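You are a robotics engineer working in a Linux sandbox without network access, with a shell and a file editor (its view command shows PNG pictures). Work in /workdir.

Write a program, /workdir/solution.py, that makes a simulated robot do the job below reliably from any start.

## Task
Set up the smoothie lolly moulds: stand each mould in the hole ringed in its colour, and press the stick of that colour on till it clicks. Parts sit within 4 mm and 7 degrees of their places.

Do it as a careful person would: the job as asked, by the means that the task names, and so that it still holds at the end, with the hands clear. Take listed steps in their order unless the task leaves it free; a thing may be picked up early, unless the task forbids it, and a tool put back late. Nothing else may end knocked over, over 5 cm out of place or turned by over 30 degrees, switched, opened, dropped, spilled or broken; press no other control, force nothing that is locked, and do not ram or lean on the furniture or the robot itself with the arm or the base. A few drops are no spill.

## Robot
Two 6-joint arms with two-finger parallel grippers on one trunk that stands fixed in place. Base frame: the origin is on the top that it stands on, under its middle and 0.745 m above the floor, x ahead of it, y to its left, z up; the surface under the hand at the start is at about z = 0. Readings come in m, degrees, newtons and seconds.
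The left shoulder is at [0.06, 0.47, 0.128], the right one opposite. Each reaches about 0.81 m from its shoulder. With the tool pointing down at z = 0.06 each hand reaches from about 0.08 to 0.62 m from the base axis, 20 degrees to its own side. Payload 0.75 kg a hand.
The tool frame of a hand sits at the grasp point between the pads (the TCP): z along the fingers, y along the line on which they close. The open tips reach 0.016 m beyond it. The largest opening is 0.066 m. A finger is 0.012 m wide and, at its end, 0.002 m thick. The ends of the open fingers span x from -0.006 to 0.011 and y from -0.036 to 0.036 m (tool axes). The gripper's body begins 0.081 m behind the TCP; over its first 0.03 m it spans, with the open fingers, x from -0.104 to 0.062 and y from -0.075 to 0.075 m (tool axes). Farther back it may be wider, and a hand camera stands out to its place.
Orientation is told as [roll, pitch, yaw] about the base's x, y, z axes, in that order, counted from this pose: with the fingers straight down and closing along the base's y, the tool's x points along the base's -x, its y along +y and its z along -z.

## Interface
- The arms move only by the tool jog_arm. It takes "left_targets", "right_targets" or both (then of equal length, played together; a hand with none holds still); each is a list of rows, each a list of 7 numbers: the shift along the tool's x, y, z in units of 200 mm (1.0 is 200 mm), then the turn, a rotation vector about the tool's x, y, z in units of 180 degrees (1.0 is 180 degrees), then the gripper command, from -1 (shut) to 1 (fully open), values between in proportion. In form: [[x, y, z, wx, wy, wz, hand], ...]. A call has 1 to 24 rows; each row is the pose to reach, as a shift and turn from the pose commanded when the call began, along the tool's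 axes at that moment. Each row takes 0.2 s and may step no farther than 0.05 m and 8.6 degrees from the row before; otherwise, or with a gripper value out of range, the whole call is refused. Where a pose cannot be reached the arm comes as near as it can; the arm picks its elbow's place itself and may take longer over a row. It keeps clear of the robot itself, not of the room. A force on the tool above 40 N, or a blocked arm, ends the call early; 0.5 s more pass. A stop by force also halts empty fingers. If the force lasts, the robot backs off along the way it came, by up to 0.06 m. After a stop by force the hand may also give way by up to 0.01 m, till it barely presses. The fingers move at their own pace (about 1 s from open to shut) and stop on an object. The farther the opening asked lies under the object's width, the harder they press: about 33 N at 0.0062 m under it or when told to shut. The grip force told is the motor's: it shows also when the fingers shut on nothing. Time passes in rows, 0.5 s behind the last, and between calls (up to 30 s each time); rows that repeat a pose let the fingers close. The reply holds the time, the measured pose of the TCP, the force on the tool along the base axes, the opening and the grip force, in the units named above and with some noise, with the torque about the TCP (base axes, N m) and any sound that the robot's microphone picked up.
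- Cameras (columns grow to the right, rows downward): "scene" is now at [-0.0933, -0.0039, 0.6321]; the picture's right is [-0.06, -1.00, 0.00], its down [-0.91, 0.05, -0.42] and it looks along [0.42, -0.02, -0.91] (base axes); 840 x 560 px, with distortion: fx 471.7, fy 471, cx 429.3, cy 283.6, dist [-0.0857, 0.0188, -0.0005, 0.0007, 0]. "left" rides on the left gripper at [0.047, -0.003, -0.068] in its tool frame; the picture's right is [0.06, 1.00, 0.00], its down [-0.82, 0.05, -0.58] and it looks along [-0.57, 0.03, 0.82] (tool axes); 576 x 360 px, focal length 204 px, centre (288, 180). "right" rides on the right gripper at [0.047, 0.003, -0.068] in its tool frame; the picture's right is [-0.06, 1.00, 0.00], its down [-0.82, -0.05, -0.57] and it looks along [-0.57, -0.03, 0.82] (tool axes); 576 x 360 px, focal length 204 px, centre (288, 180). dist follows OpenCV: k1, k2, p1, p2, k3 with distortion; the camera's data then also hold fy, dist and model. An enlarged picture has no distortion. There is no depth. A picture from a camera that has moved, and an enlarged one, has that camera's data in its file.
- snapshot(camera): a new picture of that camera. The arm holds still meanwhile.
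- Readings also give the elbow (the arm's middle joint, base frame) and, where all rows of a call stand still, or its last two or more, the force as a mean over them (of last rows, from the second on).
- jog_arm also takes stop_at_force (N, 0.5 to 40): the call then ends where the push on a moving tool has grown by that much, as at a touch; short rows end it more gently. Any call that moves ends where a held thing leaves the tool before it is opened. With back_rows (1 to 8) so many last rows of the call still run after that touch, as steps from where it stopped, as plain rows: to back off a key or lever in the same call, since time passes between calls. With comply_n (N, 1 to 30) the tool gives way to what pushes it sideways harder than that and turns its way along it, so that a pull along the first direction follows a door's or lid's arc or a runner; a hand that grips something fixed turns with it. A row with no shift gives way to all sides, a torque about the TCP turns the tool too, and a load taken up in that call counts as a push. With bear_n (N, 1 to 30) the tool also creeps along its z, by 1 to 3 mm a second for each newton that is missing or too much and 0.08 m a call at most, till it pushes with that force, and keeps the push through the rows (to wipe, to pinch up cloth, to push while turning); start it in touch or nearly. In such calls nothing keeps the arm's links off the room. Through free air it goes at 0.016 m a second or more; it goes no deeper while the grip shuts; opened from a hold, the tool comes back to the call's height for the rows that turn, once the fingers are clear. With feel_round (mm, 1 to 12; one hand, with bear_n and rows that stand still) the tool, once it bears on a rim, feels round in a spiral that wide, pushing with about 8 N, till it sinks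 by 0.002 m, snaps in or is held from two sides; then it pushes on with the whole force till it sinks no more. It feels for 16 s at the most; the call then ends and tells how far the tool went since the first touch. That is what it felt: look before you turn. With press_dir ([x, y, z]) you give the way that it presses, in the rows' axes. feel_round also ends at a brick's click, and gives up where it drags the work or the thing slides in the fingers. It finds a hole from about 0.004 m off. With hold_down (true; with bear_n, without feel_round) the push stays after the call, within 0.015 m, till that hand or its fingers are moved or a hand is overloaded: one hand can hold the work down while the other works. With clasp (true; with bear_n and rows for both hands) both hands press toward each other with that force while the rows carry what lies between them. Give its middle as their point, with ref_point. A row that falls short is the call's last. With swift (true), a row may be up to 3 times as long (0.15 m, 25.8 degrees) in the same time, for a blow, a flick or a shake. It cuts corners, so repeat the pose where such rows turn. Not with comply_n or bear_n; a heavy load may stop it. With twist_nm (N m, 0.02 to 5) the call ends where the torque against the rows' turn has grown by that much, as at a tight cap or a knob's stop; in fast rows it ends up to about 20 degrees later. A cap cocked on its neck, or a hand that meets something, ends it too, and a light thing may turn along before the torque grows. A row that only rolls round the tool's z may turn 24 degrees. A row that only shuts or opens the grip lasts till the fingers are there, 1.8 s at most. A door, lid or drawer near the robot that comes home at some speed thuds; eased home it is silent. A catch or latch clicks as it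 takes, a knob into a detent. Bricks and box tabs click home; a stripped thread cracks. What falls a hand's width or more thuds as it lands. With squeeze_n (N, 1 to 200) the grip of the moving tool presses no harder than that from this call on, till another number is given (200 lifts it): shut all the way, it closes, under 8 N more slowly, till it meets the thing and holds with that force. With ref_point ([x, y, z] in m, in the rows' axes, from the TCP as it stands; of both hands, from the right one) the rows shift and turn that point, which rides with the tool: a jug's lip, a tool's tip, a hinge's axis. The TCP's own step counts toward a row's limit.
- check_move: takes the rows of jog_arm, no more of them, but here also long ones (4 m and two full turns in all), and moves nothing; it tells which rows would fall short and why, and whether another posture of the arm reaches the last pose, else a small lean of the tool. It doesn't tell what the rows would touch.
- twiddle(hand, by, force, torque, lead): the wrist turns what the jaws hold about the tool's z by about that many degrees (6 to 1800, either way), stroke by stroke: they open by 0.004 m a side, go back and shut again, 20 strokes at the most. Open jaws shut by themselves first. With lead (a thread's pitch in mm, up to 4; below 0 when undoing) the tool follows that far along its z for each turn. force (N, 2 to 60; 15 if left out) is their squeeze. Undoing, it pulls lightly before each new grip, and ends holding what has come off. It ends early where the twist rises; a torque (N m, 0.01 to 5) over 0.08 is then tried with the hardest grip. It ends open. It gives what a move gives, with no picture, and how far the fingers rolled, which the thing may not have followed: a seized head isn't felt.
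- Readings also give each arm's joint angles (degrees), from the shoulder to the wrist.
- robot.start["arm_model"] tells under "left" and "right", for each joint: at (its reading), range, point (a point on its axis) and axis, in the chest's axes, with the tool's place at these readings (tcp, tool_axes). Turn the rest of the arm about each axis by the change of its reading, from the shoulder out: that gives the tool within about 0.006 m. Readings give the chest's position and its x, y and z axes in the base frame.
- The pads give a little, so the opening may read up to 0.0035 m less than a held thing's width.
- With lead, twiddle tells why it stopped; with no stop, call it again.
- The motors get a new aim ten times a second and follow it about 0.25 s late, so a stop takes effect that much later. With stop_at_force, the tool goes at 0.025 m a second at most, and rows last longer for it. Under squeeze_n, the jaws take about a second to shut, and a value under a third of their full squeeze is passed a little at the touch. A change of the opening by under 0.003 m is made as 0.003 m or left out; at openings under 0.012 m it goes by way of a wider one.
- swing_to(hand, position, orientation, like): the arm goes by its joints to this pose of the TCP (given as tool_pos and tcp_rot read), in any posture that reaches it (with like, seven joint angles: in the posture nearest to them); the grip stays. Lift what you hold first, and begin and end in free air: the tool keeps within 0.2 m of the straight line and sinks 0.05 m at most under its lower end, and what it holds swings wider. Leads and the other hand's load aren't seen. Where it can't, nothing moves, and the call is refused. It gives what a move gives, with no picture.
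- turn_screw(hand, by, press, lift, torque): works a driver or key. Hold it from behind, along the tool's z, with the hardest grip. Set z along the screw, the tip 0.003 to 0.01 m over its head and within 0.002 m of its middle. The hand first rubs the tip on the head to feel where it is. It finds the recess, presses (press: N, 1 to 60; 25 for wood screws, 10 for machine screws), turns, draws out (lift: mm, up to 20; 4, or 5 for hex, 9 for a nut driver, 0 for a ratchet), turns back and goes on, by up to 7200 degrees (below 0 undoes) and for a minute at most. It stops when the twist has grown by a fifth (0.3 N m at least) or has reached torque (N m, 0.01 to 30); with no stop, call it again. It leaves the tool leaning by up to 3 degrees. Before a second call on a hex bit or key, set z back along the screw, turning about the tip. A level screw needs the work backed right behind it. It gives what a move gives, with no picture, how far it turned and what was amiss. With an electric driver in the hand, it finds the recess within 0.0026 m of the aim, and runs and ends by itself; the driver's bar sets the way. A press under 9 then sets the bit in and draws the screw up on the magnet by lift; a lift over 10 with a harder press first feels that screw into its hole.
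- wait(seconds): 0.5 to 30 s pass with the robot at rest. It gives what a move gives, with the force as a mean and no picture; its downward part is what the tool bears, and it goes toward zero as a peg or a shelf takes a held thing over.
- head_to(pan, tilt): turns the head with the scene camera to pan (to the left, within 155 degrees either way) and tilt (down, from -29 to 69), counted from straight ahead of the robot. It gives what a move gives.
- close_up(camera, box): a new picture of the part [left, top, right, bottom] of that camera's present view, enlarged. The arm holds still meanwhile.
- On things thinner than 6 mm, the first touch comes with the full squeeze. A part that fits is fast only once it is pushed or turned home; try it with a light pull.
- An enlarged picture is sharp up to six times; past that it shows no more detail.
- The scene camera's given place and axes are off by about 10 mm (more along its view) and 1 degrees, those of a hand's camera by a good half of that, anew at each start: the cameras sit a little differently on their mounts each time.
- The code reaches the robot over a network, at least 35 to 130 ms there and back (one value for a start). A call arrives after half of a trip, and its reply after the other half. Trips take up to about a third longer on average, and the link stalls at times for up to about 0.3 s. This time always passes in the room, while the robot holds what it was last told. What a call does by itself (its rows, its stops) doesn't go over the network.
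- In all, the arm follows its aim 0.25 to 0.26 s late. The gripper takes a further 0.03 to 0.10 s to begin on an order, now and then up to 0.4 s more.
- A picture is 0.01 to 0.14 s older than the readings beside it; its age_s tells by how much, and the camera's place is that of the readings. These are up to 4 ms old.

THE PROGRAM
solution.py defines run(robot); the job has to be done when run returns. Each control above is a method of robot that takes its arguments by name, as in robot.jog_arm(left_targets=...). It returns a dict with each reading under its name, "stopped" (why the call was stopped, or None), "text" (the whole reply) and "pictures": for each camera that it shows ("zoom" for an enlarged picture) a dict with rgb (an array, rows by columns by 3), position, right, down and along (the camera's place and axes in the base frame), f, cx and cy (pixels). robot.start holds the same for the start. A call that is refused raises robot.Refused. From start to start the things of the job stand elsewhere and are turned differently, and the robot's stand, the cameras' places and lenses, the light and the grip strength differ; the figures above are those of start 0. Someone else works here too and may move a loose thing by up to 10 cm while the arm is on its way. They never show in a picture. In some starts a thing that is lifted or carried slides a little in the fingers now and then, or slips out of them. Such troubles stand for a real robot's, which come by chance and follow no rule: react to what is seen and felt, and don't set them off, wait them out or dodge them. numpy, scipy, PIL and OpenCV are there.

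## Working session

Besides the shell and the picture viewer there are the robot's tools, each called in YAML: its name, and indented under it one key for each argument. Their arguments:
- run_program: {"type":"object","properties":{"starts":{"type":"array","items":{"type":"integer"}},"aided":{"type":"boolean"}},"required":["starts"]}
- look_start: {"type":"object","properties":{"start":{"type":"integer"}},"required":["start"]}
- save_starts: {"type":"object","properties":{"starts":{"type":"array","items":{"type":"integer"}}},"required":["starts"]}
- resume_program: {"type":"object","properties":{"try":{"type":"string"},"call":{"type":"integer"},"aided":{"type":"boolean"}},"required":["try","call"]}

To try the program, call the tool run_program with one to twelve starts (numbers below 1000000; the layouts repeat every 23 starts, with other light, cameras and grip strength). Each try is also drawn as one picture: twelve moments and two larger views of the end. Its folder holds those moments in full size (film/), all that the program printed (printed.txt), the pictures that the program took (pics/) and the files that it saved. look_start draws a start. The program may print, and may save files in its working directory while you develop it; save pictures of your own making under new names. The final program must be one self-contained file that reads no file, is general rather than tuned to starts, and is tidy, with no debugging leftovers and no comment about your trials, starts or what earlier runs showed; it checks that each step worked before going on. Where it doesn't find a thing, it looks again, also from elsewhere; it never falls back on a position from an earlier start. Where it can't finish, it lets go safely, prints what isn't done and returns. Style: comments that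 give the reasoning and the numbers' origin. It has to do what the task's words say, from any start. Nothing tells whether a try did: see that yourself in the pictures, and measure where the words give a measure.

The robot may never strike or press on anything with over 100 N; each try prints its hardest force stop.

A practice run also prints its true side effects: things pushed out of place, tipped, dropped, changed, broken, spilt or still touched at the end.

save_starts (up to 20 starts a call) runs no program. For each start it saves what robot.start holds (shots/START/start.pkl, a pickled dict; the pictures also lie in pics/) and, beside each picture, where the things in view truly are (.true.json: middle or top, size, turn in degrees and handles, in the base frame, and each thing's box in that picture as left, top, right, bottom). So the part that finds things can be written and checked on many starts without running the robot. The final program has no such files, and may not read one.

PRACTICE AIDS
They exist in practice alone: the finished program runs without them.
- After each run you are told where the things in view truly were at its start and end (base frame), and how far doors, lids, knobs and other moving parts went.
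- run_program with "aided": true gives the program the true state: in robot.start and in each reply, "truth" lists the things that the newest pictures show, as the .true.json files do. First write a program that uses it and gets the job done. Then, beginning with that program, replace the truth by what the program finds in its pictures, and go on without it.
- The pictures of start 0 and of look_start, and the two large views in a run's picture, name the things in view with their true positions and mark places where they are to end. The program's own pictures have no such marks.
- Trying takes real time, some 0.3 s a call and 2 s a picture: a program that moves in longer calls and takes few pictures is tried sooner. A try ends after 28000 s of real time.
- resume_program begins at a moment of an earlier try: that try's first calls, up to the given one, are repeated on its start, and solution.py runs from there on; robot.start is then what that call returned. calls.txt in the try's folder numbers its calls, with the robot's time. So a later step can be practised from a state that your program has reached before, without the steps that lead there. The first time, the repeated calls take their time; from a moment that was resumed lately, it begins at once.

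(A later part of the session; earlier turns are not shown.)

```bash
cd /workdir; cat src/a_base.py src/b_things.py src/c_kin.py
```

```text
import collections
import itertools
import math
import re

import cv2
import numpy as np
from scipy.optimize import least_squares, linear_sum_assignment
from scipy.spatial.transform import Rotation


# --------------------------------------------------------------------------
# Poses are 4 x 4 matrices; a_b takes coordinates in frame b to frame a.
# --------------------------------------------------------------------------

UP = np.array([0.0, 0.0, 1.0])


def frame(rot=None, pos=(0.0, 0.0, 0.0)):
    pose = np.eye(4)
    if rot is not None:
        pose[:3, :3] = rot
    pose[:3, 3] = pos
    return pose


def inverse(pose):
    return frame(pose[:3, :3].T, -pose[:3, :3].T @ pose[:3, 3])


def apply(pose, points):
    return np.asarray(points) @ pose[:3, :3].T + pose[:3, 3]


def turn(vector):
    """The rotation matrix of a rotation vector (radians)."""
    return cv2.Rodrigues(np.asarray(vector, float).reshape(3, 1))[0]


def turn_vector(rot):
    return Rotation.from_matrix(rot).as_rotvec()


def unit(vector):
    return np.asarray(vector, float) / max(np.linalg.norm(vector), 1e-12)


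def angle_between(a, b):
    return math.degrees(math.acos(np.clip(unit(a) @ unit(b), -1.0, 1.0)))


def swing(a, b):
    """The smallest rotation that takes direction a to direction b."""
    axis = np.cross(a, b)
    if np.linalg.norm(axis) < 1e-9:
        axis = np.cross(a, [0.6, 0.8, 0.0])
    return turn(unit(axis) * math.radians(angle_between(a, b)))


def yawed(degrees):
    return turn(UP * math.radians(degrees))


def shifted(pose, shift):
    return frame(pose[:3, :3], pose[:3, 3] + shift)


def circle(radius, z, count=48):
    a = np.arange(count) * 2 * math.pi / count
    return np.c_[radius * np.cos(a), radius * np.sin(a), np.full(count, z)]


# --------------------------------------------------------------------------
# The things of the job. Sizes are in metres, measured in enlarged pictures.
# --------------------------------------------------------------------------

BOARD_TOP = 0.012
BOARD_HALF = (0.13, 0.31)
LEAFLET_HALF_WIDTH, LEAFLET_LENGTH, LEAFLET_LEAN = 0.21, 0.303, 29.2
STAND_TOP, STAND_FLOOR = 0.062, 0.018
STAND_HALF = (0.070, 0.106)
HOLE_PITCH = 0.068
RING_RADIUS = 0.0255

MOULD_LENGTH = 0.086
COLLAR_RADIUS, COLLAR_HEIGHT = 0.0212, 0.007
NECK_RADIUS, FOOT_RADIUS, MOUTH_RADIUS = 0.0192, 0.0143, 0.017

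TRAY_RADIUS, TRAY_HEIGHT = 0.0245, 0.0035
HANDLE_HALF, HANDLE_TOP = (0.0055, 0.0085), 0.045
PLUG_RADIUS, PLUG_DEPTH = 0.0165, 0.0067
BLADE_HALF, BLADE_DEPTH = (0.0015, 0.006), 0.061
RACK_TOP, RACK_MARGIN = 0.077, 0.032


def box_distance(points, centre, half):
    beyond = np.abs(points - centre) - half
    return np.linalg.norm(np.maximum(beyond, 0), axis=1) + np.minimum(beyond.max(axis=1), 0)


def cone_distance(points, low, high, low_radius, high_radius):
    z = points[:, 2]
    radial = np.hypot(points[:, 0], points[:, 1]) - np.interp(z, (low, high), (low_radius, high_radius))
    axial = np.maximum(low - z, z - high)
    return np.hypot(np.maximum(radial, 0), np.maximum(axial, 0)) + np.minimum(np.maximum(radial, axial), 0)


def room(points, things, enough=0.03):
    """Each point's distance to the nearest of the things, up to what is enough."""
    enough = np.broadcast_to(enough, len(points))[:, None]
    distance = enough[:, 0].copy()
    for thing in things:
        local = (points - thing.pose[:3, 3]) @ thing.pose[:3, :3]
        near = ((local > thing.bounds[0] - enough) & (local < thing.bounds[1] + enough)).all(axis=1)
        if near.any():
            distance[near] = np.minimum(distance[near], thing.distance(local[near]))
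    return distance


def rounded_bar(half, low, high, radius):
    """Corner points of a bar along z whose long edges and top are rounded."""
    points = []
    for z, shrink in ((low, 0), (high - radius, 0), (high - 0.3 * radius, 0.3 * radius), (high, radius)):
        arc = circle(radius - shrink, z, 16)
        side = np.sign(circle(1, 0, 16) + circle(1, 0, 16)[np.r_[1:16, 0]])
        points.append(arc + side * [half[0] - radius, half[1] - radius, 0])
    return np.vstack(points)


class Block:
    """A plain box that the hands keep clear of."""

    def __init__(self, pose, low, high):
        self.pose, self.bounds = pose, np.array([low, high])

    def distance(self, local):
        return box_distance(local, self.bounds.mean(axis=0), (self.bounds[1] - self.bounds[0]) / 2)


class Sheet(Block):
    """A block with a pale rectangular face: the drying board or the leaflet."""

    def __init__(self, pose, low, high, face):
        super().__init__(pose, low, high)
        self.face = np.array(face, float)

    def edges(self, view, pose):
        return [silhouette(view, pose, [self.face], "paper", 6.0)]


def board_at(pose):
    """Origin on the table under its middle."""
    x, y = BOARD_HALF
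    return Sheet(pose, (-x, -y, -0.02), (x, y, BOARD_TOP),
                 [(i * x, j * y, z) for i in (-1, 1) for j in (-1, 1) for z in (0.004, BOARD_TOP)])


def leaflet_at(pose):
    """Origin in the middle of its lower edge, z up its face, x to its back, where its prop is."""
    y = LEAFLET_HALF_WIDTH
    return Sheet(pose, (-0.002, -y, -0.1), (0.2, y, LEAFLET_LENGTH),
                 [(0, j * y, z) for j in (-1, 1) for z in (0.003, LEAFLET_LENGTH)])


class Post:
    """An upright round part of the robot that the hands keep clear of."""

    def __init__(self, pose, radius, height):
        self.pose, self.bounds = pose, np.array([[-radius, -radius, 0], [radius, radius, height]])

    def distance(self, local):
        return cone_distance(local, 0, self.bounds[1, 2], self.bounds[1, 0], self.bounds[1, 0])


class Stand(Block):
    """Origin in the middle of the top plate, y along the rows of holes."""

    def __init__(self, pose, holes):
        super().__init__(pose, (-STAND_HALF[0], -STAND_HALF[1], BOARD_TOP - STAND_TOP), STAND_HALF + (0,))
        self.holes = holes

    def edges(self, view, pose):
        return [silhouette(view, pose, [circle(RING_RADIUS, 0) + hole], colour, 4.0)
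                for colour, hole in self.holes.items()]


class Part:
    """A mould or a stick. Its pose is None while it is not known."""

    kind = None

    def __init__(self, colour, pose):
        self.colour, self.pose = colour, pose
        self.failures = collections.Counter()

    def __str__(self):
        return f"{self.colour} {self.kind}"


class Mould(Part):
    """Origin in the middle of the mouth, z out of the mouth."""

    kind, squeeze = "mould", 20

    def __init__(self, colour, pose=None):
        super().__init__(colour, pose)
        self.bounds = np.array([[-COLLAR_RADIUS, -COLLAR_RADIUS, -MOULD_LENGTH], [COLLAR_RADIUS, COLLAR_RADIUS, 0]])
        self.pieces = [np.vstack([circle(COLLAR_RADIUS, 0), circle(COLLAR_RADIUS, -COLLAR_HEIGHT)]),
                       np.vstack([circle(NECK_RADIUS, -COLLAR_HEIGHT), circle(FOOT_RADIUS, -MOULD_LENGTH)])]

    # Ways to rest on a level surface: the axis's angle from upright and the origin's height.
    # On its side it lies on its collar and its foot, so the taper lifts the mouth by 5 degrees.
    rests = ((0.0, MOULD_LENGTH), (85.0, COLLAR_RADIUS + 0.0004))
    middle = np.array([0, 0, -0.04])
    # Places along the axis, the width there and a cost: on the taper, far from its weight, it may swing.
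    grips = ((-0.006, 0.042, 0), (-0.035, 0.035, 1), (-0.055, 0.032, 4))

    def distance(self, local):
        return cone_distance(local, -MOULD_LENGTH, 0, FOOT_RADIUS, COLLAR_RADIUS + 0.0005)

    def edges(self, view, pose):
        edges = [silhouette(view, pose, self.pieces, self.colour, glossy=True)]
        if angle_between(view.pose[:3, 3] - pose[:3, 3], pose[:3, 2]) < 72:
            points, normals, _ = rim_of(view, apply(pose, circle(MOUTH_RADIUS, 0)), 3.0)
            edges.append(Edge(points, -normals, self.colour, shade=True))
        return edges


class Stick(Part):
    """Origin under the middle of the drip tray, z along the handle, x across its broad faces."""

    kind, squeeze = "stick", 200

    def __init__(self, colour, pose=None):
        super().__init__(colour, pose)
        self.bounds = np.array([[-TRAY_RADIUS, -TRAY_RADIUS, -BLADE_DEPTH], [TRAY_RADIUS, TRAY_RADIUS, HANDLE_TOP]])
        self.pieces = [np.vstack([circle(TRAY_RADIUS, 0), circle(TRAY_RADIUS, TRAY_HEIGHT)]),
                       rounded_bar(HANDLE_HALF, TRAY_HEIGHT, HANDLE_TOP, 0.0035),
                       np.vstack([circle(PLUG_RADIUS, 0, 24), circle(PLUG_RADIUS, -PLUG_DEPTH, 24)]),
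                       rounded_bar(BLADE_HALF, PLUG_DEPTH, BLADE_DEPTH, 0.001) * [1, 1, -1]]

    # It hangs in a socket on its plug, or lies on the tray's rim and on its handle or its blade.
    rests = ((0.0, PLUG_DEPTH), (114.0, TRAY_RADIUS * 0.93), (69.0, TRAY_RADIUS * 0.93))
    middle = np.array([0, 0, 0.008])
    grips = ((0.023, 0.017, 0),)  # so low on the handle that the fingertips end 3 mm over the tray

    def distance(self, local):
        return np.minimum.reduce([
            cone_distance(local, 0, TRAY_HEIGHT, TRAY_RADIUS, TRAY_RADIUS),
            box_distance(local, (0, 0, HANDLE_TOP / 2), HANDLE_HALF + (HANDLE_TOP / 2,)),
            box_distance(local, (0, 0, -BLADE_DEPTH / 2), BLADE_HALF + (BLADE_DEPTH / 2,))])

    def edges(self, view, pose):
        sunk = pose[2, 2] > 0.9 and pose[2, 3] < 0.115  # plug and blade are in the rack or in a mould
        return [silhouette(view, pose, self.pieces[:2] if sunk else self.pieces, self.colour)]


class Lolly(Mould):
    """A mould with its stick clicked on: it stands like the one and is taken like the other."""

    kind, squeeze, grips = "lolly", Stick.squeeze, Stick.grips
    rests = ((0.0, MOULD_LENGTH), (83.0, TRAY_RADIUS))
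    middle = np.array([0, 0, -0.025])

    def __init__(self, mould, stick):
        super().__init__(mould.colour, stick.pose)
        self.members = mould, stick
        self.bounds = np.array([[-TRAY_RADIUS, -TRAY_RADIUS, -MOULD_LENGTH], stick.bounds[1]])
        self.pieces = mould.pieces + stick.pieces[:2]

    def distance(self, local):
        return np.minimum(*(member.distance(local) for member in self.members))

    def edges(self, view, pose):
        return [silhouette(view, pose, self.pieces, self.colour, glossy=True)]


class Pinched:
    """A held part as it looks: the grip presses a mould's thin wall oval, by 3.5 % each way."""

    def __init__(self, part, hold):
        closing = unit(hold[1, :3] * [1, 1, 0])
        across = np.cross(closing, UP)
        give = 0.035 * (part.kind == "mould")
        self.part, self.shape = part, frame(np.eye(3) + give * (np.outer(across, across) - np.outer(closing, closing)))

    def edges(self, view, pose):
        return self.part.edges(view, pose @ self.shape)


class Outline:
    """Edges as they were seen from one side, to be sought nearby as one piece."""

    def __init__(self, pose, edges):
        self.pose, self.seen = pose, edges

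    def edges(self, view, pose):
        motion = pose @ inverse(self.pose)
        return [Edge(apply(motion, edge.points), edge.normals, edge.tint, edge.shade) for edge in self.seen]


class Fingers:
    """The open fingertips as the hand's camera sees them, in the tool's frame."""

    def __init__(self, opening):
        # Per finger: the flank's ridge, the end of the tip, and the far edge of the gripping face.
        near, far = np.array([0.0077, opening / 2, 0.0163]), np.array([-0.0021, opening / 2, 0.0163])
        ridge, face = np.array([0.205, 0.424, -1]), np.array([-0.356, 0.097, -1])
        corner = near + [0, 0.002, 0]
        lines = [np.linspace(corner + 0.002 * ridge, corner + 0.028 * ridge, 24),
                 np.linspace(0.85 * near + 0.15 * far, 0.15 * near + 0.85 * far, 8),
                 np.linspace(far + 0.002 * face, far + 0.04 * face, 24)]
        body = np.array([near, far, corner, corner + 0.065 * ridge, far + 0.07 * face,
                         corner + 0.065 * ridge + [-0.03, 0.05, 0]])
        self.lines = lines + [line * [1, -1, 1] for line in lines]
        self.bodies = [body, body * [1, -1, 1]]

    def edges(self, view, pose):
        normals = []
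        for line, side in zip(self.lines, (1, -1, -1, -1, 1, 1)):
            ends = view.project(apply(pose, line[[0, -1]]))
            normals.append(np.tile(unit(ends[1] - ends[0])[::-1] * [side, -side], (len(line), 1)))
        return [Edge(apply(pose, np.vstack(self.lines)), np.vstack(normals), "dark")]


# --------------------------------------------------------------------------
# The arm's geometry, from robot.start["arm_model"].
# --------------------------------------------------------------------------

def angle_about(axis, a, b):
    """The turn about the axis, in degrees, that takes a to the side of b."""
    sine = (axis[0] * (a[1] * b[2] - a[2] * b[1]) + axis[1] * (a[2] * b[0] - a[0] * b[2])
            + axis[2] * (a[0] * b[1] - a[1] * b[0]))
    return math.degrees(math.atan2(sine, a @ b - (a @ axis) * (b @ axis)))


class Chain:
    """Forward and inverse kinematics of one arm, in degrees."""

    def __init__(self, model, chest):
        self.used = [i for i, axis in enumerate(model["axis"]) if np.linalg.norm(axis) > 0.5]
        self.at = np.array(model["at"])[self.used]
        self.limits = np.array(model["range"])[self.used]
        self.points = apply(chest, np.array(model["point"])[self.used])
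        self.axes = np.array([chest[:3, :3] @ unit(model["axis"][i]) for i in self.used])
        u, _, v = np.linalg.svd(np.array(model["tool_axes"]).T)
        self.tool = chest @ frame(u @ v, model["tcp"])

    def turned(self, joint, degrees):
        return turn(self.axes[joint] * math.radians(degrees))

    def forward(self, joints):
        """The tool's pose, and each joint's point and axis."""
        pose = np.eye(4)
        points, axes = np.empty((6, 3)), np.empty((6, 3))
        for i, change in enumerate(joints - self.at):
            points[i], axes[i] = apply(pose, self.points[i]), pose[:3, :3] @ self.axes[i]
            rot = self.turned(i, change)
            pose = pose @ frame(rot, self.points[i] - rot @ self.points[i])
        return pose @ self.tool, points, axes

    def pose(self, joints):
        return self.forward(joints)[0]

    def solve(self, target):
        """The joints for a pose, elbow up and wrist bent down as at the start; None if out of reach.

        The last three axes meet in the wrist, so its place fixes the first three joints.
        """
        shoulder, elbow, wrist = self.points[[1, 2, 4]]
        motion = target @ inverse(self.tool)
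        goal = apply(motion, wrist) - shoulder
        upper, fore = elbow - shoulder, wrist - elbow
        cosine = (goal @ goal - upper @ upper - fore @ fore) / (2 * math.sqrt((upper @ upper) * (fore @ fore)))
        if abs(cosine) >= 1:
            return None
        bend = angle_about(self.axes[2], upper, fore)
        waist = angle_about(self.axes[0], wrist - shoulder, goal)
        fold = math.copysign(math.degrees(math.acos(cosine)), bend) - bend
        first, third = self.turned(0, waist), self.turned(2, fold)
        lift = angle_about(self.axes[1], upper + third @ fore, first.T @ goal)
        rest = (first @ self.turned(1, lift) @ third).T @ motion[:3, :3]
        roll_axis, pitch_axis, spin_axis = self.axes[3:]
        pointing = rest @ spin_axis
        pitch = angle_between(roll_axis, pointing) - angle_about(pitch_axis, roll_axis, spin_axis)
        fifth = self.turned(4, pitch)
        roll = angle_about(roll_axis, fifth @ spin_axis, pointing)
        spin = angle_about(spin_axis, pitch_axis, (self.turned(3, roll) @ fifth).T @ rest @ pitch_axis)
        return (self.at + [waist, lift, fold, roll, pitch, spin] + 180) % 360 - 180
```

```bash
cd /workdir; cat src/d_vision.py
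```

```text
# --------------------------------------------------------------------------
# Seeing: a thing's known outline is laid over a picture and moved until it
# lies on the colour edges. That gives its pose without any depth picture.
# --------------------------------------------------------------------------

# Each plastic lies on one ray in the plane of log colour ratios, whatever the
# shading. Per colour: the ray's angle, how sharply it is told from its
# neighbours, and the chroma at which it counts not at all and in full. Orange
# shares its ray with wood and differs by chroma alone.
PLASTICS = {
    "purple": (305, 0.8, 0.05, 0.30),
    "blue": (236, 1.2, 0.12, 0.45),
    "green": (142, 0.8, 0.05, 0.35),
    "yellow": (82, 3.0, 0.10, 0.70),
    "orange": (59, 2.5, 0.10, 1.00),
    "red": (30, 2.0, 0.15, 0.65),
}
COLOURS = list(PLASTICS)  # the order in which the leaflet lists them
TINTS = dict(PLASTICS, dark=(0, 0, 0.15, 0.4), paper=(0, 0, 0.1, 0.35))


def tintness(rgb, tint):
    """How far each pixel lies along a plastic's ray, or how "dark" or like "paper" it is."""
    log = np.log(rgb + 8)
    if tint == "dark":
        return 0.4 * (5.2 - log.max(axis=-1))
    a = (log[..., 0] - log[..., 1]) * 0.7071
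    b = (log[..., 0] + log[..., 1] - 2 * log[..., 2]) * 0.4082
    if tint == "paper":
        return 0.6 - np.hypot(a, b) - np.maximum(4.6 - log[..., 1], 0)
    angle, sharp = TINTS[tint][:2]
    cos, sin = math.cos(math.radians(angle)), math.sin(math.radians(angle))
    along, across = a * cos + b * sin, np.abs(b * cos - a * sin)
    return along - sharp * np.maximum(across - 0.07 * np.abs(along) - 0.02, 0)


def likeness(value, tint):
    """A tintness as a share from 0 (not that tint) to 1 (surely)."""
    none, full = TINTS[tint][2:]
    return np.clip((value - none) / (full - none), 0, 1)


class View:
    """A picture with its lens and the pose of its camera."""

    def __init__(self, picture):
        self.rgb = cv2.GaussianBlur(picture["rgb"].astype(np.float32), (0, 0), 0.8)
        self.height, self.width = self.rgb.shape[:2]
        self.focal = np.array([picture["f"], picture.get("fy", picture["f"])])
        # cx, cy count from the picture's corner, array indices from a pixel's middle.
        self.centre = np.array([picture["cx"], picture["cy"]]) - 0.5
        self.dist = picture.get("dist")
        u, _, v = np.linalg.svd(np.array([picture["right"], picture["down"], picture["along"]]).T)
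        self.told = frame(u @ v, picture["position"])
        self.pose = self.told
        self.blinds = []  # convex polygons of the picture that the fingers cover
        self.gap = None  # the tool's pose, and half the room between the fingers
        self.maps = {}

    def project(self, points):
        local = (points - self.pose[:3, 3]) @ self.pose[:3, :3]
        flat = local[..., :2] / np.maximum(local[..., 2:], 0.004)
        if self.dist is not None:
            k1, k2, p1, p2, k3 = self.dist
            x, y = np.moveaxis(np.clip(flat, -2, 2), -1, 0)
            r = x * x + y * y
            gain = 1 + r * (k1 + r * (k2 + r * k3))
            flat = np.stack([x * gain + 2 * p1 * x * y + p2 * (r + 2 * x * x),
                             y * gain + 2 * p2 * x * y + p1 * (r + 2 * y * y)], -1)
        return flat * self.focal + self.centre

    def point_at(self, pixel, height):
        """Where the ray through a pixel meets the level plane at that height."""
        flat = (np.asarray(pixel, float) - self.centre) / self.focal
        if self.dist is not None:
            flat = cv2.undistortPoints(flat.reshape(1, 1, 2), np.eye(3), np.array(self.dist))[0, 0]
        ray = self.pose[:3, :3] @ np.r_[flat, 1.0]
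        return self.pose[:3, 3] + ray * (height - self.pose[2, 3]) / min(ray[2], -0.05)

    def scale(self, pose):
        """Pixels to the metre at the distance of that pose."""
        return self.focal[0] / max((pose[:3, 3] - self.pose[:3, 3]) @ self.pose[:3, 2], 0.05)

    def shows(self, points):
        """Which points are in the picture and not behind the fingers. Nothing between them is."""
        pixels = self.project(points)
        seen = ((pixels > 3) & (pixels < [self.width - 4, self.height - 4])).all(axis=-1)
        for blind in self.blinds:
            tool, half = self.gap
            seen &= ~within(blind, pixels, 4.0) | (np.abs((points - tool[:3, 3]) @ tool[:3, 1]) < half - 0.002)
        return seen

    def map(self, tint):
        if tint not in self.maps:
            self.maps[tint] = cv2.GaussianBlur(likeness(tintness(self.rgb, tint), tint), (0, 0), 1.0)
        return self.maps[tint]

    def sample(self, tint, pixels):
        index = np.rint(pixels).astype(int)
        return self.map(tint)[np.clip(index[..., 1], 0, self.height - 1),
                              np.clip(index[..., 0], 0, self.width - 1)]


def hull_of(pixels):
    return cv2.convexHull(pixels.astype(np.float32), returnPoints=False).ravel()


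def sides_of(polygon):
    """Lengths and outward normals of a convex polygon's sides."""
    sides = np.roll(polygon, -1, axis=0) - polygon
    lengths = np.maximum(np.linalg.norm(sides, axis=1), 1e-9)
    return lengths, np.c_[sides[:, 1], -sides[:, 0]] / lengths[:, None]


def within(polygon, pixels, margin=0.0):
    normals = sides_of(polygon)[1]
    return (pixels @ normals.T - (polygon * normals).sum(axis=1)).max(axis=-1) < margin


class Edge:
    """Points on one edge of a thing, with normals in the picture that point out of its tint.

    A shade edge has the tint on both sides and is darker where the normals point.
    A glossy one may mirror what is beside it and lose its tint, so any step there counts a little.
    """

    def __init__(self, points, normals, tint, shade=False, glossy=False):
        self.points, self.normals, self.tint, self.shade, self.glossy = points, normals, tint, shade, glossy

    def only(self, keep):
        return Edge(self.points[keep], self.normals[keep], self.tint, self.shade, self.glossy)


def rim_of(view, points, spacing):
    """Evenly spaced points round the outline of a convex piece, their normals, the outline."""
    pixels = view.project(points)
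    order = hull_of(pixels)
    points, polygon = points[order], pixels[order]
    lengths, normals = sides_of(polygon)
    ends = np.cumsum(lengths)
    count = int(np.clip(ends[-1] / spacing, 8, 200))
    along = (np.arange(count) + 0.5) * ends[-1] / count
    side = np.searchsorted(ends, along)
    rest = ((ends[side] - along) / lengths[side])[:, None]
    return points[side] * rest + np.roll(points, -1, axis=0)[side] * (1 - rest), normals[side], polygon


def silhouette(view, pose, pieces, tint, spacing=3.0, glossy=False):
    """The outer edge of a thing that is made of convex pieces."""
    rims = [rim_of(view, apply(pose, piece), spacing) for piece in pieces]
    all_points, all_normals = [], []
    for i, (points, normals, _) in enumerate(rims):
        beside = view.project(points) + 2 * normals
        keep = np.ones(len(points), bool)
        for j, other in enumerate(rims):
            if j != i:
                keep &= ~within(other[2], beside)
        all_points.append(points[keep])
        all_normals.append(normals[keep])
    return Edge(np.vstack(all_points), np.vstack(all_normals), tint, glossy=glossy)


def find_edge(view, edge, pixels, reach):
    """Along each normal: how far off the picture's edge lies, how clear it is (0 to 1), and whether it is sure."""
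    steps = np.arange(-reach - 4, reach + 4.01, 0.5)
    grid = pixels[:, None] + edge.normals[:, None] * steps[:, None]
    along = (edge.normals[:, ::-1] * [1.2, -1.2])[:, None]
    rgb = sum(cv2.remap(view.rgb, (grid + side * along).astype(np.float32), None, cv2.INTER_LINEAR,
                        borderMode=cv2.BORDER_REPLICATE) for side in (-1, 0, 1)) / 3
    slope = np.zeros(rgb.shape[:2])
    slope[:, 1:-1] = np.linalg.norm(rgb[:, 2:] - rgb[:, :-2], axis=2)
    value = cv2.blur(np.clip(tintness(rgb, edge.tint), -0.2, TINTS[edge.tint][3] + 0.1), (3, 1))
    inner, outer = np.roll(value, 5, axis=1), np.roll(value, -5, axis=1)
    if edge.shade:
        light = np.log(rgb.sum(axis=2) + 20)
        drop = np.clip((np.roll(light, 4, axis=1) - np.roll(light, -4, axis=1)) / 0.25, 0, 1) * np.clip(outer / 0.1, 0, 1)
    else:
        # Glossy sides mirror the grey board and keep little of their colour, so a small drop counts.
        drop = np.clip((inner - outer) / 0.15, 0, 1) * (1 - 0.5 * likeness(outer, edge.tint))
        drop *= np.clip(inner / 0.1, 0, 1) * (0.65 + 0.35 * likeness(inner, edge.tint))
    peak = (slope >= np.roll(slope, 1, axis=1)) & (slope > np.roll(slope, -1, axis=1)) & (np.abs(steps) <= reach)
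    # An outline is a sharp step; colour that fades over a curved side is not. Grain makes steps of about 1.5 levels.
    step = peak * np.maximum(slope - 0.35 * (np.roll(slope, 6, axis=1) + np.roll(slope, -6, axis=1)), 0)
    step /= step + 1.5
    clear = step * np.maximum(drop, 0.7 * edge.glossy)
    best = np.clip(np.argmax(clear * np.exp(-0.5 * (steps / reach) ** 2), axis=1), 1, len(steps) - 2)
    row = np.arange(len(best))
    a, b, c = slope[row, best - 1], slope[row, best], slope[row, best + 1]
    offset = steps[best] + 0.25 * np.clip((a - c) / np.minimum(a - 2 * b + c, -1e-3), -1, 1)
    return offset, clear[row, best], ((step * drop)[row, best] > 0.2) | (clear[row, best] > 0.5)


def visible_edges(view, thing, pose, others=()):
    """The thing's edges at that pose, without what is off the picture or behind others."""
    edges = [edge.only(view.shows(edge.points)) for edge in thing.edges(view, pose)]
    edges = [edge for edge in edges if len(edge.points)]
    if others and edges:
        points = np.vstack([edge.points for edge in edges])
        towards = view.pose[:3, 3] - points
        length = np.linalg.norm(towards, axis=1, keepdims=True)
        # Things are at most 0.13 m tall, so only the last 0.16 m of a ray can be blocked.
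        rays = points[:, None] + (towards * np.minimum(1, 0.16 / length))[:, None] * np.linspace(0.03, 1, 36)[:, None]
        free = room(rays.reshape(-1, 3), others, 0.002).reshape(len(points), -1).min(axis=1) > 0.0015
        parts = np.split(free, np.cumsum([len(edge.points) for edge in edges])[:-1])
        edges = [edge.only(part) for edge, part in zip(edges, parts) if part.any()]
    return edges


def slide_onto(view, thing, pose, others, reach):
    """Shifts the thing across the picture, by up to the reach, to where its outline has the best contrast."""
    scale = view.scale(pose)
    reach *= scale
    grid = np.linspace(-reach, reach, 2 * int(min(reach / 1.5, 16)) + 1)
    shifts = np.stack(np.meshgrid(grid, grid), -1).reshape(-1, 1, 2)
    total, count = np.zeros(len(shifts)), 0
    for edge in visible_edges(view, thing, pose, others):
        if not edge.shade:
            pixels, out = view.project(edge.points[::2]) + shifts, edge.normals[::2] * max(2.5, reach / 12)
            total += (view.sample(edge.tint, pixels - out) - view.sample(edge.tint, pixels + out)).sum(axis=1)
            count += len(out)
    best = np.argmax(total * (1 - 0.1 * (shifts[:, 0] ** 2).sum(axis=1) / reach ** 2))
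    return shifted(pose, view.pose[:3, :2] @ shifts[best, 0] / scale), total[best] / max(count, 20)


class Fit:
    """A fitted pose, how many points of its outline were sought, and how many lay on an edge."""

    def __init__(self, pose, sought, count, information):
        self.pose, self.sought, self.count, self.information = pose, sought, count, information
        self.quality = count / max(sought, 1)

    def good(self, quality=0.5, count=30):
        return self.quality >= quality and self.count >= count


def fit(views, thing, prior, spread, others=(), start=None, reach=0.006):
    """Robust least squares of the outline on the pictures' edges.

    spread says how far the thing may be from the prior pose: tilt and yaw in
    degrees, level shift and height in metres. Edges are sought within the reach
    at first and ever nearer from then on. An edge point counts as good to
    1.5 pixels only, as neighbours share their errors.
    """
    tilt, yaw, level, height = spread
    stiffness = 1 / np.r_[np.radians([tilt, tilt, yaw]), level, level, height] ** 2
    pose = prior if start is None else start
    reaches = [np.clip(reach * views[-1].scale(pose), 4, 24)]
    while reaches[-1] > 2:
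        reaches.append(max(reaches[-1] * 0.65, 2))
    for reach in reaches + [2]:
        rows, offsets, weights, sure = [np.zeros((0, 6))], [np.zeros(0)], [np.zeros(0)], [np.zeros(0, bool)]
        for view in views:
            for edge in visible_edges(view, thing, pose, others):
                pixels = view.project(edge.points)
                offset, weight, certain = find_edge(view, edge, pixels, reach)
                moved = view.project(edge.points + 1e-5 * np.eye(3)[:, None])
                gradient = (((moved - pixels) * edge.normals).sum(axis=2) / 1e-5).T
                rows.append(np.c_[np.cross(edge.points - pose[:3, 3], gradient), gradient])
                offsets.append(offset)
                weights.append(weight)
                sure.append(certain)
        rows, offsets, weights = np.vstack(rows), np.concatenate(offsets), np.concatenate(weights)
        drift = np.r_[turn_vector(pose[:3, :3] @ prior[:3, :3].T), pose[:3, 3] - prior[:3, 3]]
        step = np.zeros(6)
        for scale in (0.6, 0.4, 0.25, 0.25):
            weight = weights / (1 + ((offsets - rows @ step) / (scale * reach)) ** 2) ** 2 / 1.5 ** 2
            information = rows.T @ (rows * weight[:, None])
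            step = np.linalg.solve(information + np.diag(stiffness), rows.T @ (weight * offsets) - stiffness * drift)
        pose = frame(turn(step[:3]) @ pose[:3, :3], pose[:3, 3] + step[3:])
    count = int((np.concatenate(sure) & (np.abs(offsets - rows @ step) < 1.2)).sum())
    return Fit(pose, len(weights), count, information)
```

```bash
cd /workdir; cat src/e_arm.py
```

```text
# --------------------------------------------------------------------------
# Moving an arm whose joints stick and whose readings are off.
# --------------------------------------------------------------------------

POINTING_DOWN = np.diag([-1.0, 1.0, -1.0])
FULL_OPENING = 0.066
SHUT = 0.0


class Setback(Exception):
    """A step did not go as planned; the job goes on from a fresh look."""


def aimed(heading, lean=0.0):
    """A tool that points down, camera behind, leaning its fingers forward along the heading."""
    return yawed(heading) @ turn([0, -math.radians(lean), 0]) @ POINTING_DOWN


def small_motion(values):
    """A pose from three degrees and three millimetres."""
    return frame(turn(np.radians(values[:3])), np.asarray(values[3:]) / 1000)


class Link:
    """The robot, and its newest readings."""

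    def __init__(self, robot):
        self.robot, self.reading = robot, robot.start
        self.heard = set()

    def call(self, name, **arguments):
        try:
            reply = getattr(self.robot, name)(**arguments)
        except self.robot.Refused as refusal:
            raise Setback(f"{name} was refused: {refusal}")
        if "left_tool_pos" in reply:
            self.reading = reply
        self.heard.update(re.findall("[a-z]+", str(reply.get("heard", ""))))
        return reply

    def picture(self, camera, box=None):
        if box is None:
            return View(self.call("snapshot", camera=camera)["pictures"][camera])
        return View(self.call("close_up", camera=camera, box=[int(v) for v in box])["pictures"]["zoom"])


class Arm:
    """One arm. Poses given to it and told by it are true ones, once it is calibrated."""

    def __init__(self, link, side):
        start = link.robot.start
        self.link, self.side = link, side
        self.chain = Chain(start["arm_model"][side], frame(np.array(start["chest axes"]).T, start["chest position"]))
        self.shoulder = self.chain.points[1]
        self.limits = self.chain.limits + [1.5, -1.5]
        self.limits[0] = -63.5, 75.3  # check_move: beyond -65 and 76 degrees the waist meets the arm's foot
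        self.limits[[2, 4], 0] = 17, 8  # a straight elbow or wrist cannot steer
        self.lens = View(start["pictures"][side])
        self.told_mount = inverse(self.told_pose()) @ self.lens.told
        self.mount = self.told_mount
        self.set_errors(np.zeros(18))
        self.lag = np.zeros(6)  # how far each joint's aim lies beyond the joint
        self.aim_opening = self.opening
        self.calibrated = False
        self.held = self.hold = self.held_width = None  # the part in the fingers, its pose in the tool's frame

    def set_errors(self, errors):
        """Six joint zeros, then how the arm's foot and how its hand sit off their told places."""
        self.errors, self.zeros = errors, errors[:6]
        self.foot = frame(None, self.shoulder) @ small_motion(errors[6:12]) @ frame(None, -self.shoulder)
        self.tip = small_motion(errors[12:])

    def told_pose(self):
        reading = self.link.reading
        rot = Rotation.from_euler("xyz", reading[self.side + "_tcp_rot"], degrees=True).as_matrix()
        return frame(rot @ POINTING_DOWN, reading[self.side + "_tool_pos"])

    @property
    def joints(self):
        """The joint readings, refined by the tool's pose, which is told more finely."""
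        told = np.array(self.link.reading[self.side + "_joint angles"])[self.chain.used]
        fine = self.chain.solve(self.told_pose())
        return fine if fine is not None and np.abs(fine - told).max() < 1.0 else told

    @property
    def opening(self):
        return self.link.reading[self.side + "_width"]

    @property
    def pose(self):
        return self.pose_at(self.joints)

    def pose_at(self, joints):
        return self.foot @ self.chain.pose(joints + self.zeros) @ self.tip

    def solve(self, pose):
        """Joints for a pose, well inside their ranges, elbow and wrist not stretched; or None."""
        joints = self.chain.solve(inverse(self.foot) @ pose @ inverse(self.tip))
        if joints is None:
            return None
        joints = joints - self.zeros
        return joints if (joints > self.limits[:, 0]).all() and (joints < self.limits[:, 1]).all() else None

    def permits(self, path):
        """Whether the robot's own guard against self-collision lets the arm through these postures."""
        base, rows, before = inverse(self.told_pose()), [], np.zeros(3)
        for index in np.unique(np.linspace(0, len(path) - 1, 24).astype(int)):
            step = base @ self.chain.pose(path[index])
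            spin = turn_vector(step[:3, :3])
            # Past half a turn, the rotation vector has to go on the way it began.
            before = min((spin, spin - 2 * math.pi * unit(spin)), key=lambda vector: np.linalg.norm(vector - before))
            rows.append(np.r_[step[:3, 3] / 0.2, before / math.pi, 1].tolist())
        return "fall short" not in self.link.call("check_move", **{self.side + "_targets": rows})["text"]

    def seen_from(self, view, pose):
        """Puts a picture's camera where it is with the hand at that pose, and masks the fingers."""
        view.pose, view.blinds, view.gap = pose @ self.mount, [], (pose, self.opening / 2)
        for body in Fingers(self.opening).bodies:
            pixels = view.project(apply(pose, body))
            view.blinds.append(pixels[hull_of(pixels)])
        return view

    def look(self, box=None):
        """A picture from the hand; the thing that it holds is put where the hand is."""
        view = self.seen_from(self.link.picture(self.side, box), self.pose)
        if self.held:
            self.held.pose = self.pose @ self.hold
        return view

    def find_mount(self, views):
        """The fingers' outline in the hand's pictures shows where the camera sits on the hand."""
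        for view in views:
            view.pose, view.blinds = self.told_mount, []
        fingers, fits = Fingers(self.opening), []
        for view in views[:3]:
            tries = [slide_onto(view, fingers, frame(None, (0, 0, z)), (), 0.011) for z in np.linspace(-0.014, 0.014, 8)]
            start = max(tries, key=lambda attempt: attempt[1])[0]
            fits.append(fit(views, fingers, np.eye(4), (0.5, 0.5, 0.006, 0.006), start=start, reach=0.005))
        best = max(fits, key=lambda found: found.quality)
        if best.good(0.6):
            self.mount = inverse(best.pose) @ self.told_mount
        return best.good(0.6)

    def slack(self, joints):
        """How far each joint's aim must lead before friction lets go, in degrees.

        Four fifths of what slow back-and-forth moves measure, so that corrections
        never overshoot. The shoulder's friction grows with the arm's reach.
        """
        wrist = self.chain.forward(joints)[1][4] - self.shoulder
        return np.array([0.10, 0.1 + 1.3 * math.hypot(wrist[0], wrist[1]), 0.28, 0.08, 0.13, 0.08])

    def jog(self, poses, base, **options):
        """One call: told poses as rows that count from the pose now commanded."""
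        grip = float(np.clip(2 * self.aim_opening / FULL_OPENING - 1, -1, 1))
        steps = [inverse(base) @ pose for pose in poses]
        rows = [np.r_[step[:3, 3] / 0.2, turn_vector(step[:3, :3]) / math.pi, grip].tolist() for step in steps]
        return self.link.call("jog_arm", **{self.side + "_targets": rows}, **options)

    def follow(self, path, tolerance=0.035):
        """Goes through a list of joint postures, leading each moving joint by its friction.

        A tool that ends farther than the tolerance from its aim has met something.
        """
        for first in range(0, len(path), 22):
            start, lead = self.joints, self.lag
            before, aims = start, []
            for joints in path[first:first + 22]:
                change = joints - before
                lead = np.where(np.abs(change) > 0.02, np.sign(change) * self.slack(joints), lead)
                aims.append(joints + lead)
                before = joints
            poses = [self.chain.pose(aim) for aim in aims]
            reply = self.jog(poses + poses[-1:], self.chain.pose(start + self.lag))
            now = self.joints
            slack = self.slack(now)
            pulled = (now - start) * np.sign(lead) > 0.15
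            self.lag = np.where(pulled, lead, np.clip(aims[-1] - now, -slack, slack))
            if reply["stopped"]:
                self.lag = np.zeros(6)
                raise Setback(f"the {self.side} arm was stopped: {reply['stopped']}")
            if np.linalg.norm(self.chain.pose(now)[:3, 3] - self.chain.pose(before)[:3, 3]) > tolerance:
                self.lag = aims[-1] - now
                raise Setback(f"the {self.side} arm fell short of its aim")

    def line(self, start, joints, end, step):
        """Joint postures along a straight line between two poses, or None."""
        shift, spin = end[:3, 3] - start[:3, 3], turn_vector(end[:3, :3] @ start[:3, :3].T)
        count = int(max(np.linalg.norm(shift) / step, math.degrees(np.linalg.norm(spin)) / 5)) + 1
        path = []
        for share in np.arange(1, count + 1) / count:
            after = self.solve(frame(turn(spin * share) @ start[:3, :3], start[:3, 3] + shift * share))
            if after is None or np.abs(after - joints).max() > 30:
                return None
            path.append(after)
            joints = after
        return path

    def glide(self, pose, step, tolerance=0.035):
        path = self.line(self.pose, self.joints, pose, step)
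        if path is None:
            raise Setback(f"the {self.side} arm cannot reach that way")
        self.follow(path, tolerance)

    def settle(self, pose, point=(0, 0, 0), level=0.0006, height=0.0015, rounds=5):
        """Creeps up on a pose till the given point of the tool is that near its place."""
        for _ in range(rounds):
            joints, now = self.joints, self.pose
            miss = apply(pose, point) - apply(now, point)
            spin = turn_vector(pose[:3, :3] @ now[:3, :3].T)
            if math.hypot(miss[0], miss[1]) < level and abs(miss[2]) < height and np.linalg.norm(spin) < 0.02:
                break
            _, points, axes = self.chain.forward(joints)
            weights = 1 / np.r_[level, level, height, 0.015, 0.015, 0.015]
            jacobian = np.r_[np.cross(axes, apply(now, point) - points).T, axes.T] * math.radians(1) * weights[:, None]
            wanted = np.r_[miss, spin] * weights
            # A joint that has to turn back through its friction lands less surely, so it is
            # left out of a small correction if the others can make up for it.
            step = np.linalg.solve(jacobian.T @ jacobian + 0.05 * np.eye(6), jacobian.T @ wanted)
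            cost = 0.3 + 8 * np.abs(np.sign(step) * self.slack(joints) - self.lag) ** 2 / (0.05 + step ** 2)
            if np.linalg.norm(miss) < 0.005:
                step = np.linalg.solve(jacobian.T @ jacobian + np.diag(cost), jacobian.T @ wanted)
            step[np.abs(step) < 0.03] = 0
            count = int(max(np.linalg.norm(miss) / 0.015, np.abs(step).max() / 3)) + 1
            self.follow([joints + step * (i + 1) / count for i in range(count)])

    def grip(self, opening, rows=3, **options):
        self.aim_opening = opening
        return self.jog([np.eye(4)] * rows, np.eye(4), **options)

    def has_lost(self):
        """Whether the fingers have closed so far that they hold nothing any more."""
        return self.opening < 0.4 * self.held_width

    def bear(self, force, rows=8, **options):
        """Pushes straight down with that force. The push stays after the call."""
        down = self.told_pose()[:3, :3].T @ -UP
        self.jog([np.eye(4)] * rows, np.eye(4), bear_n=force, press_dir=down.tolist(), **options)

    def ease_off(self):
        """Takes a push back to the least there is, which leaves each joint leading by its friction."""
        self.bear(1, 12)
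        lower = self.chain.solve(shifted(self.told_pose(), -0.002 * UP))
        self.lag = np.zeros(6) if lower is None else np.clip((lower - self.joints) / 0.1, -1, 1) * self.slack(lower)

    def calibrate(self, sightings):
        """Fits the errors to (joints, true camera pose, information about it, its centre) sightings.

        Priors: joint zeros 3 degrees (the readings are off by 2 to 6), the foot as
        much as the scene camera that fixed the world's frame, the hand very little.
        """
        spread = np.r_[[3.0] * 6, [0.7] * 3, [8.0] * 3, [0.4] * 3, [1.0] * 3]

        def misses(errors):
            self.set_errors(errors)
            parts = [errors / spread]
            for joints, camera, weight, centre in sightings:
                off = self.pose_at(joints) @ self.mount @ inverse(camera)
                parts.append(weight @ np.r_[turn_vector(off[:3, :3]), apply(off, centre) - centre])
            return np.concatenate(parts)

        result = least_squares(misses, self.errors, loss="soft_l1", f_scale=2.0, x_scale=spread)
        return np.abs(misses(result.x)[18:]).reshape(-1, 6).max(axis=1)
```

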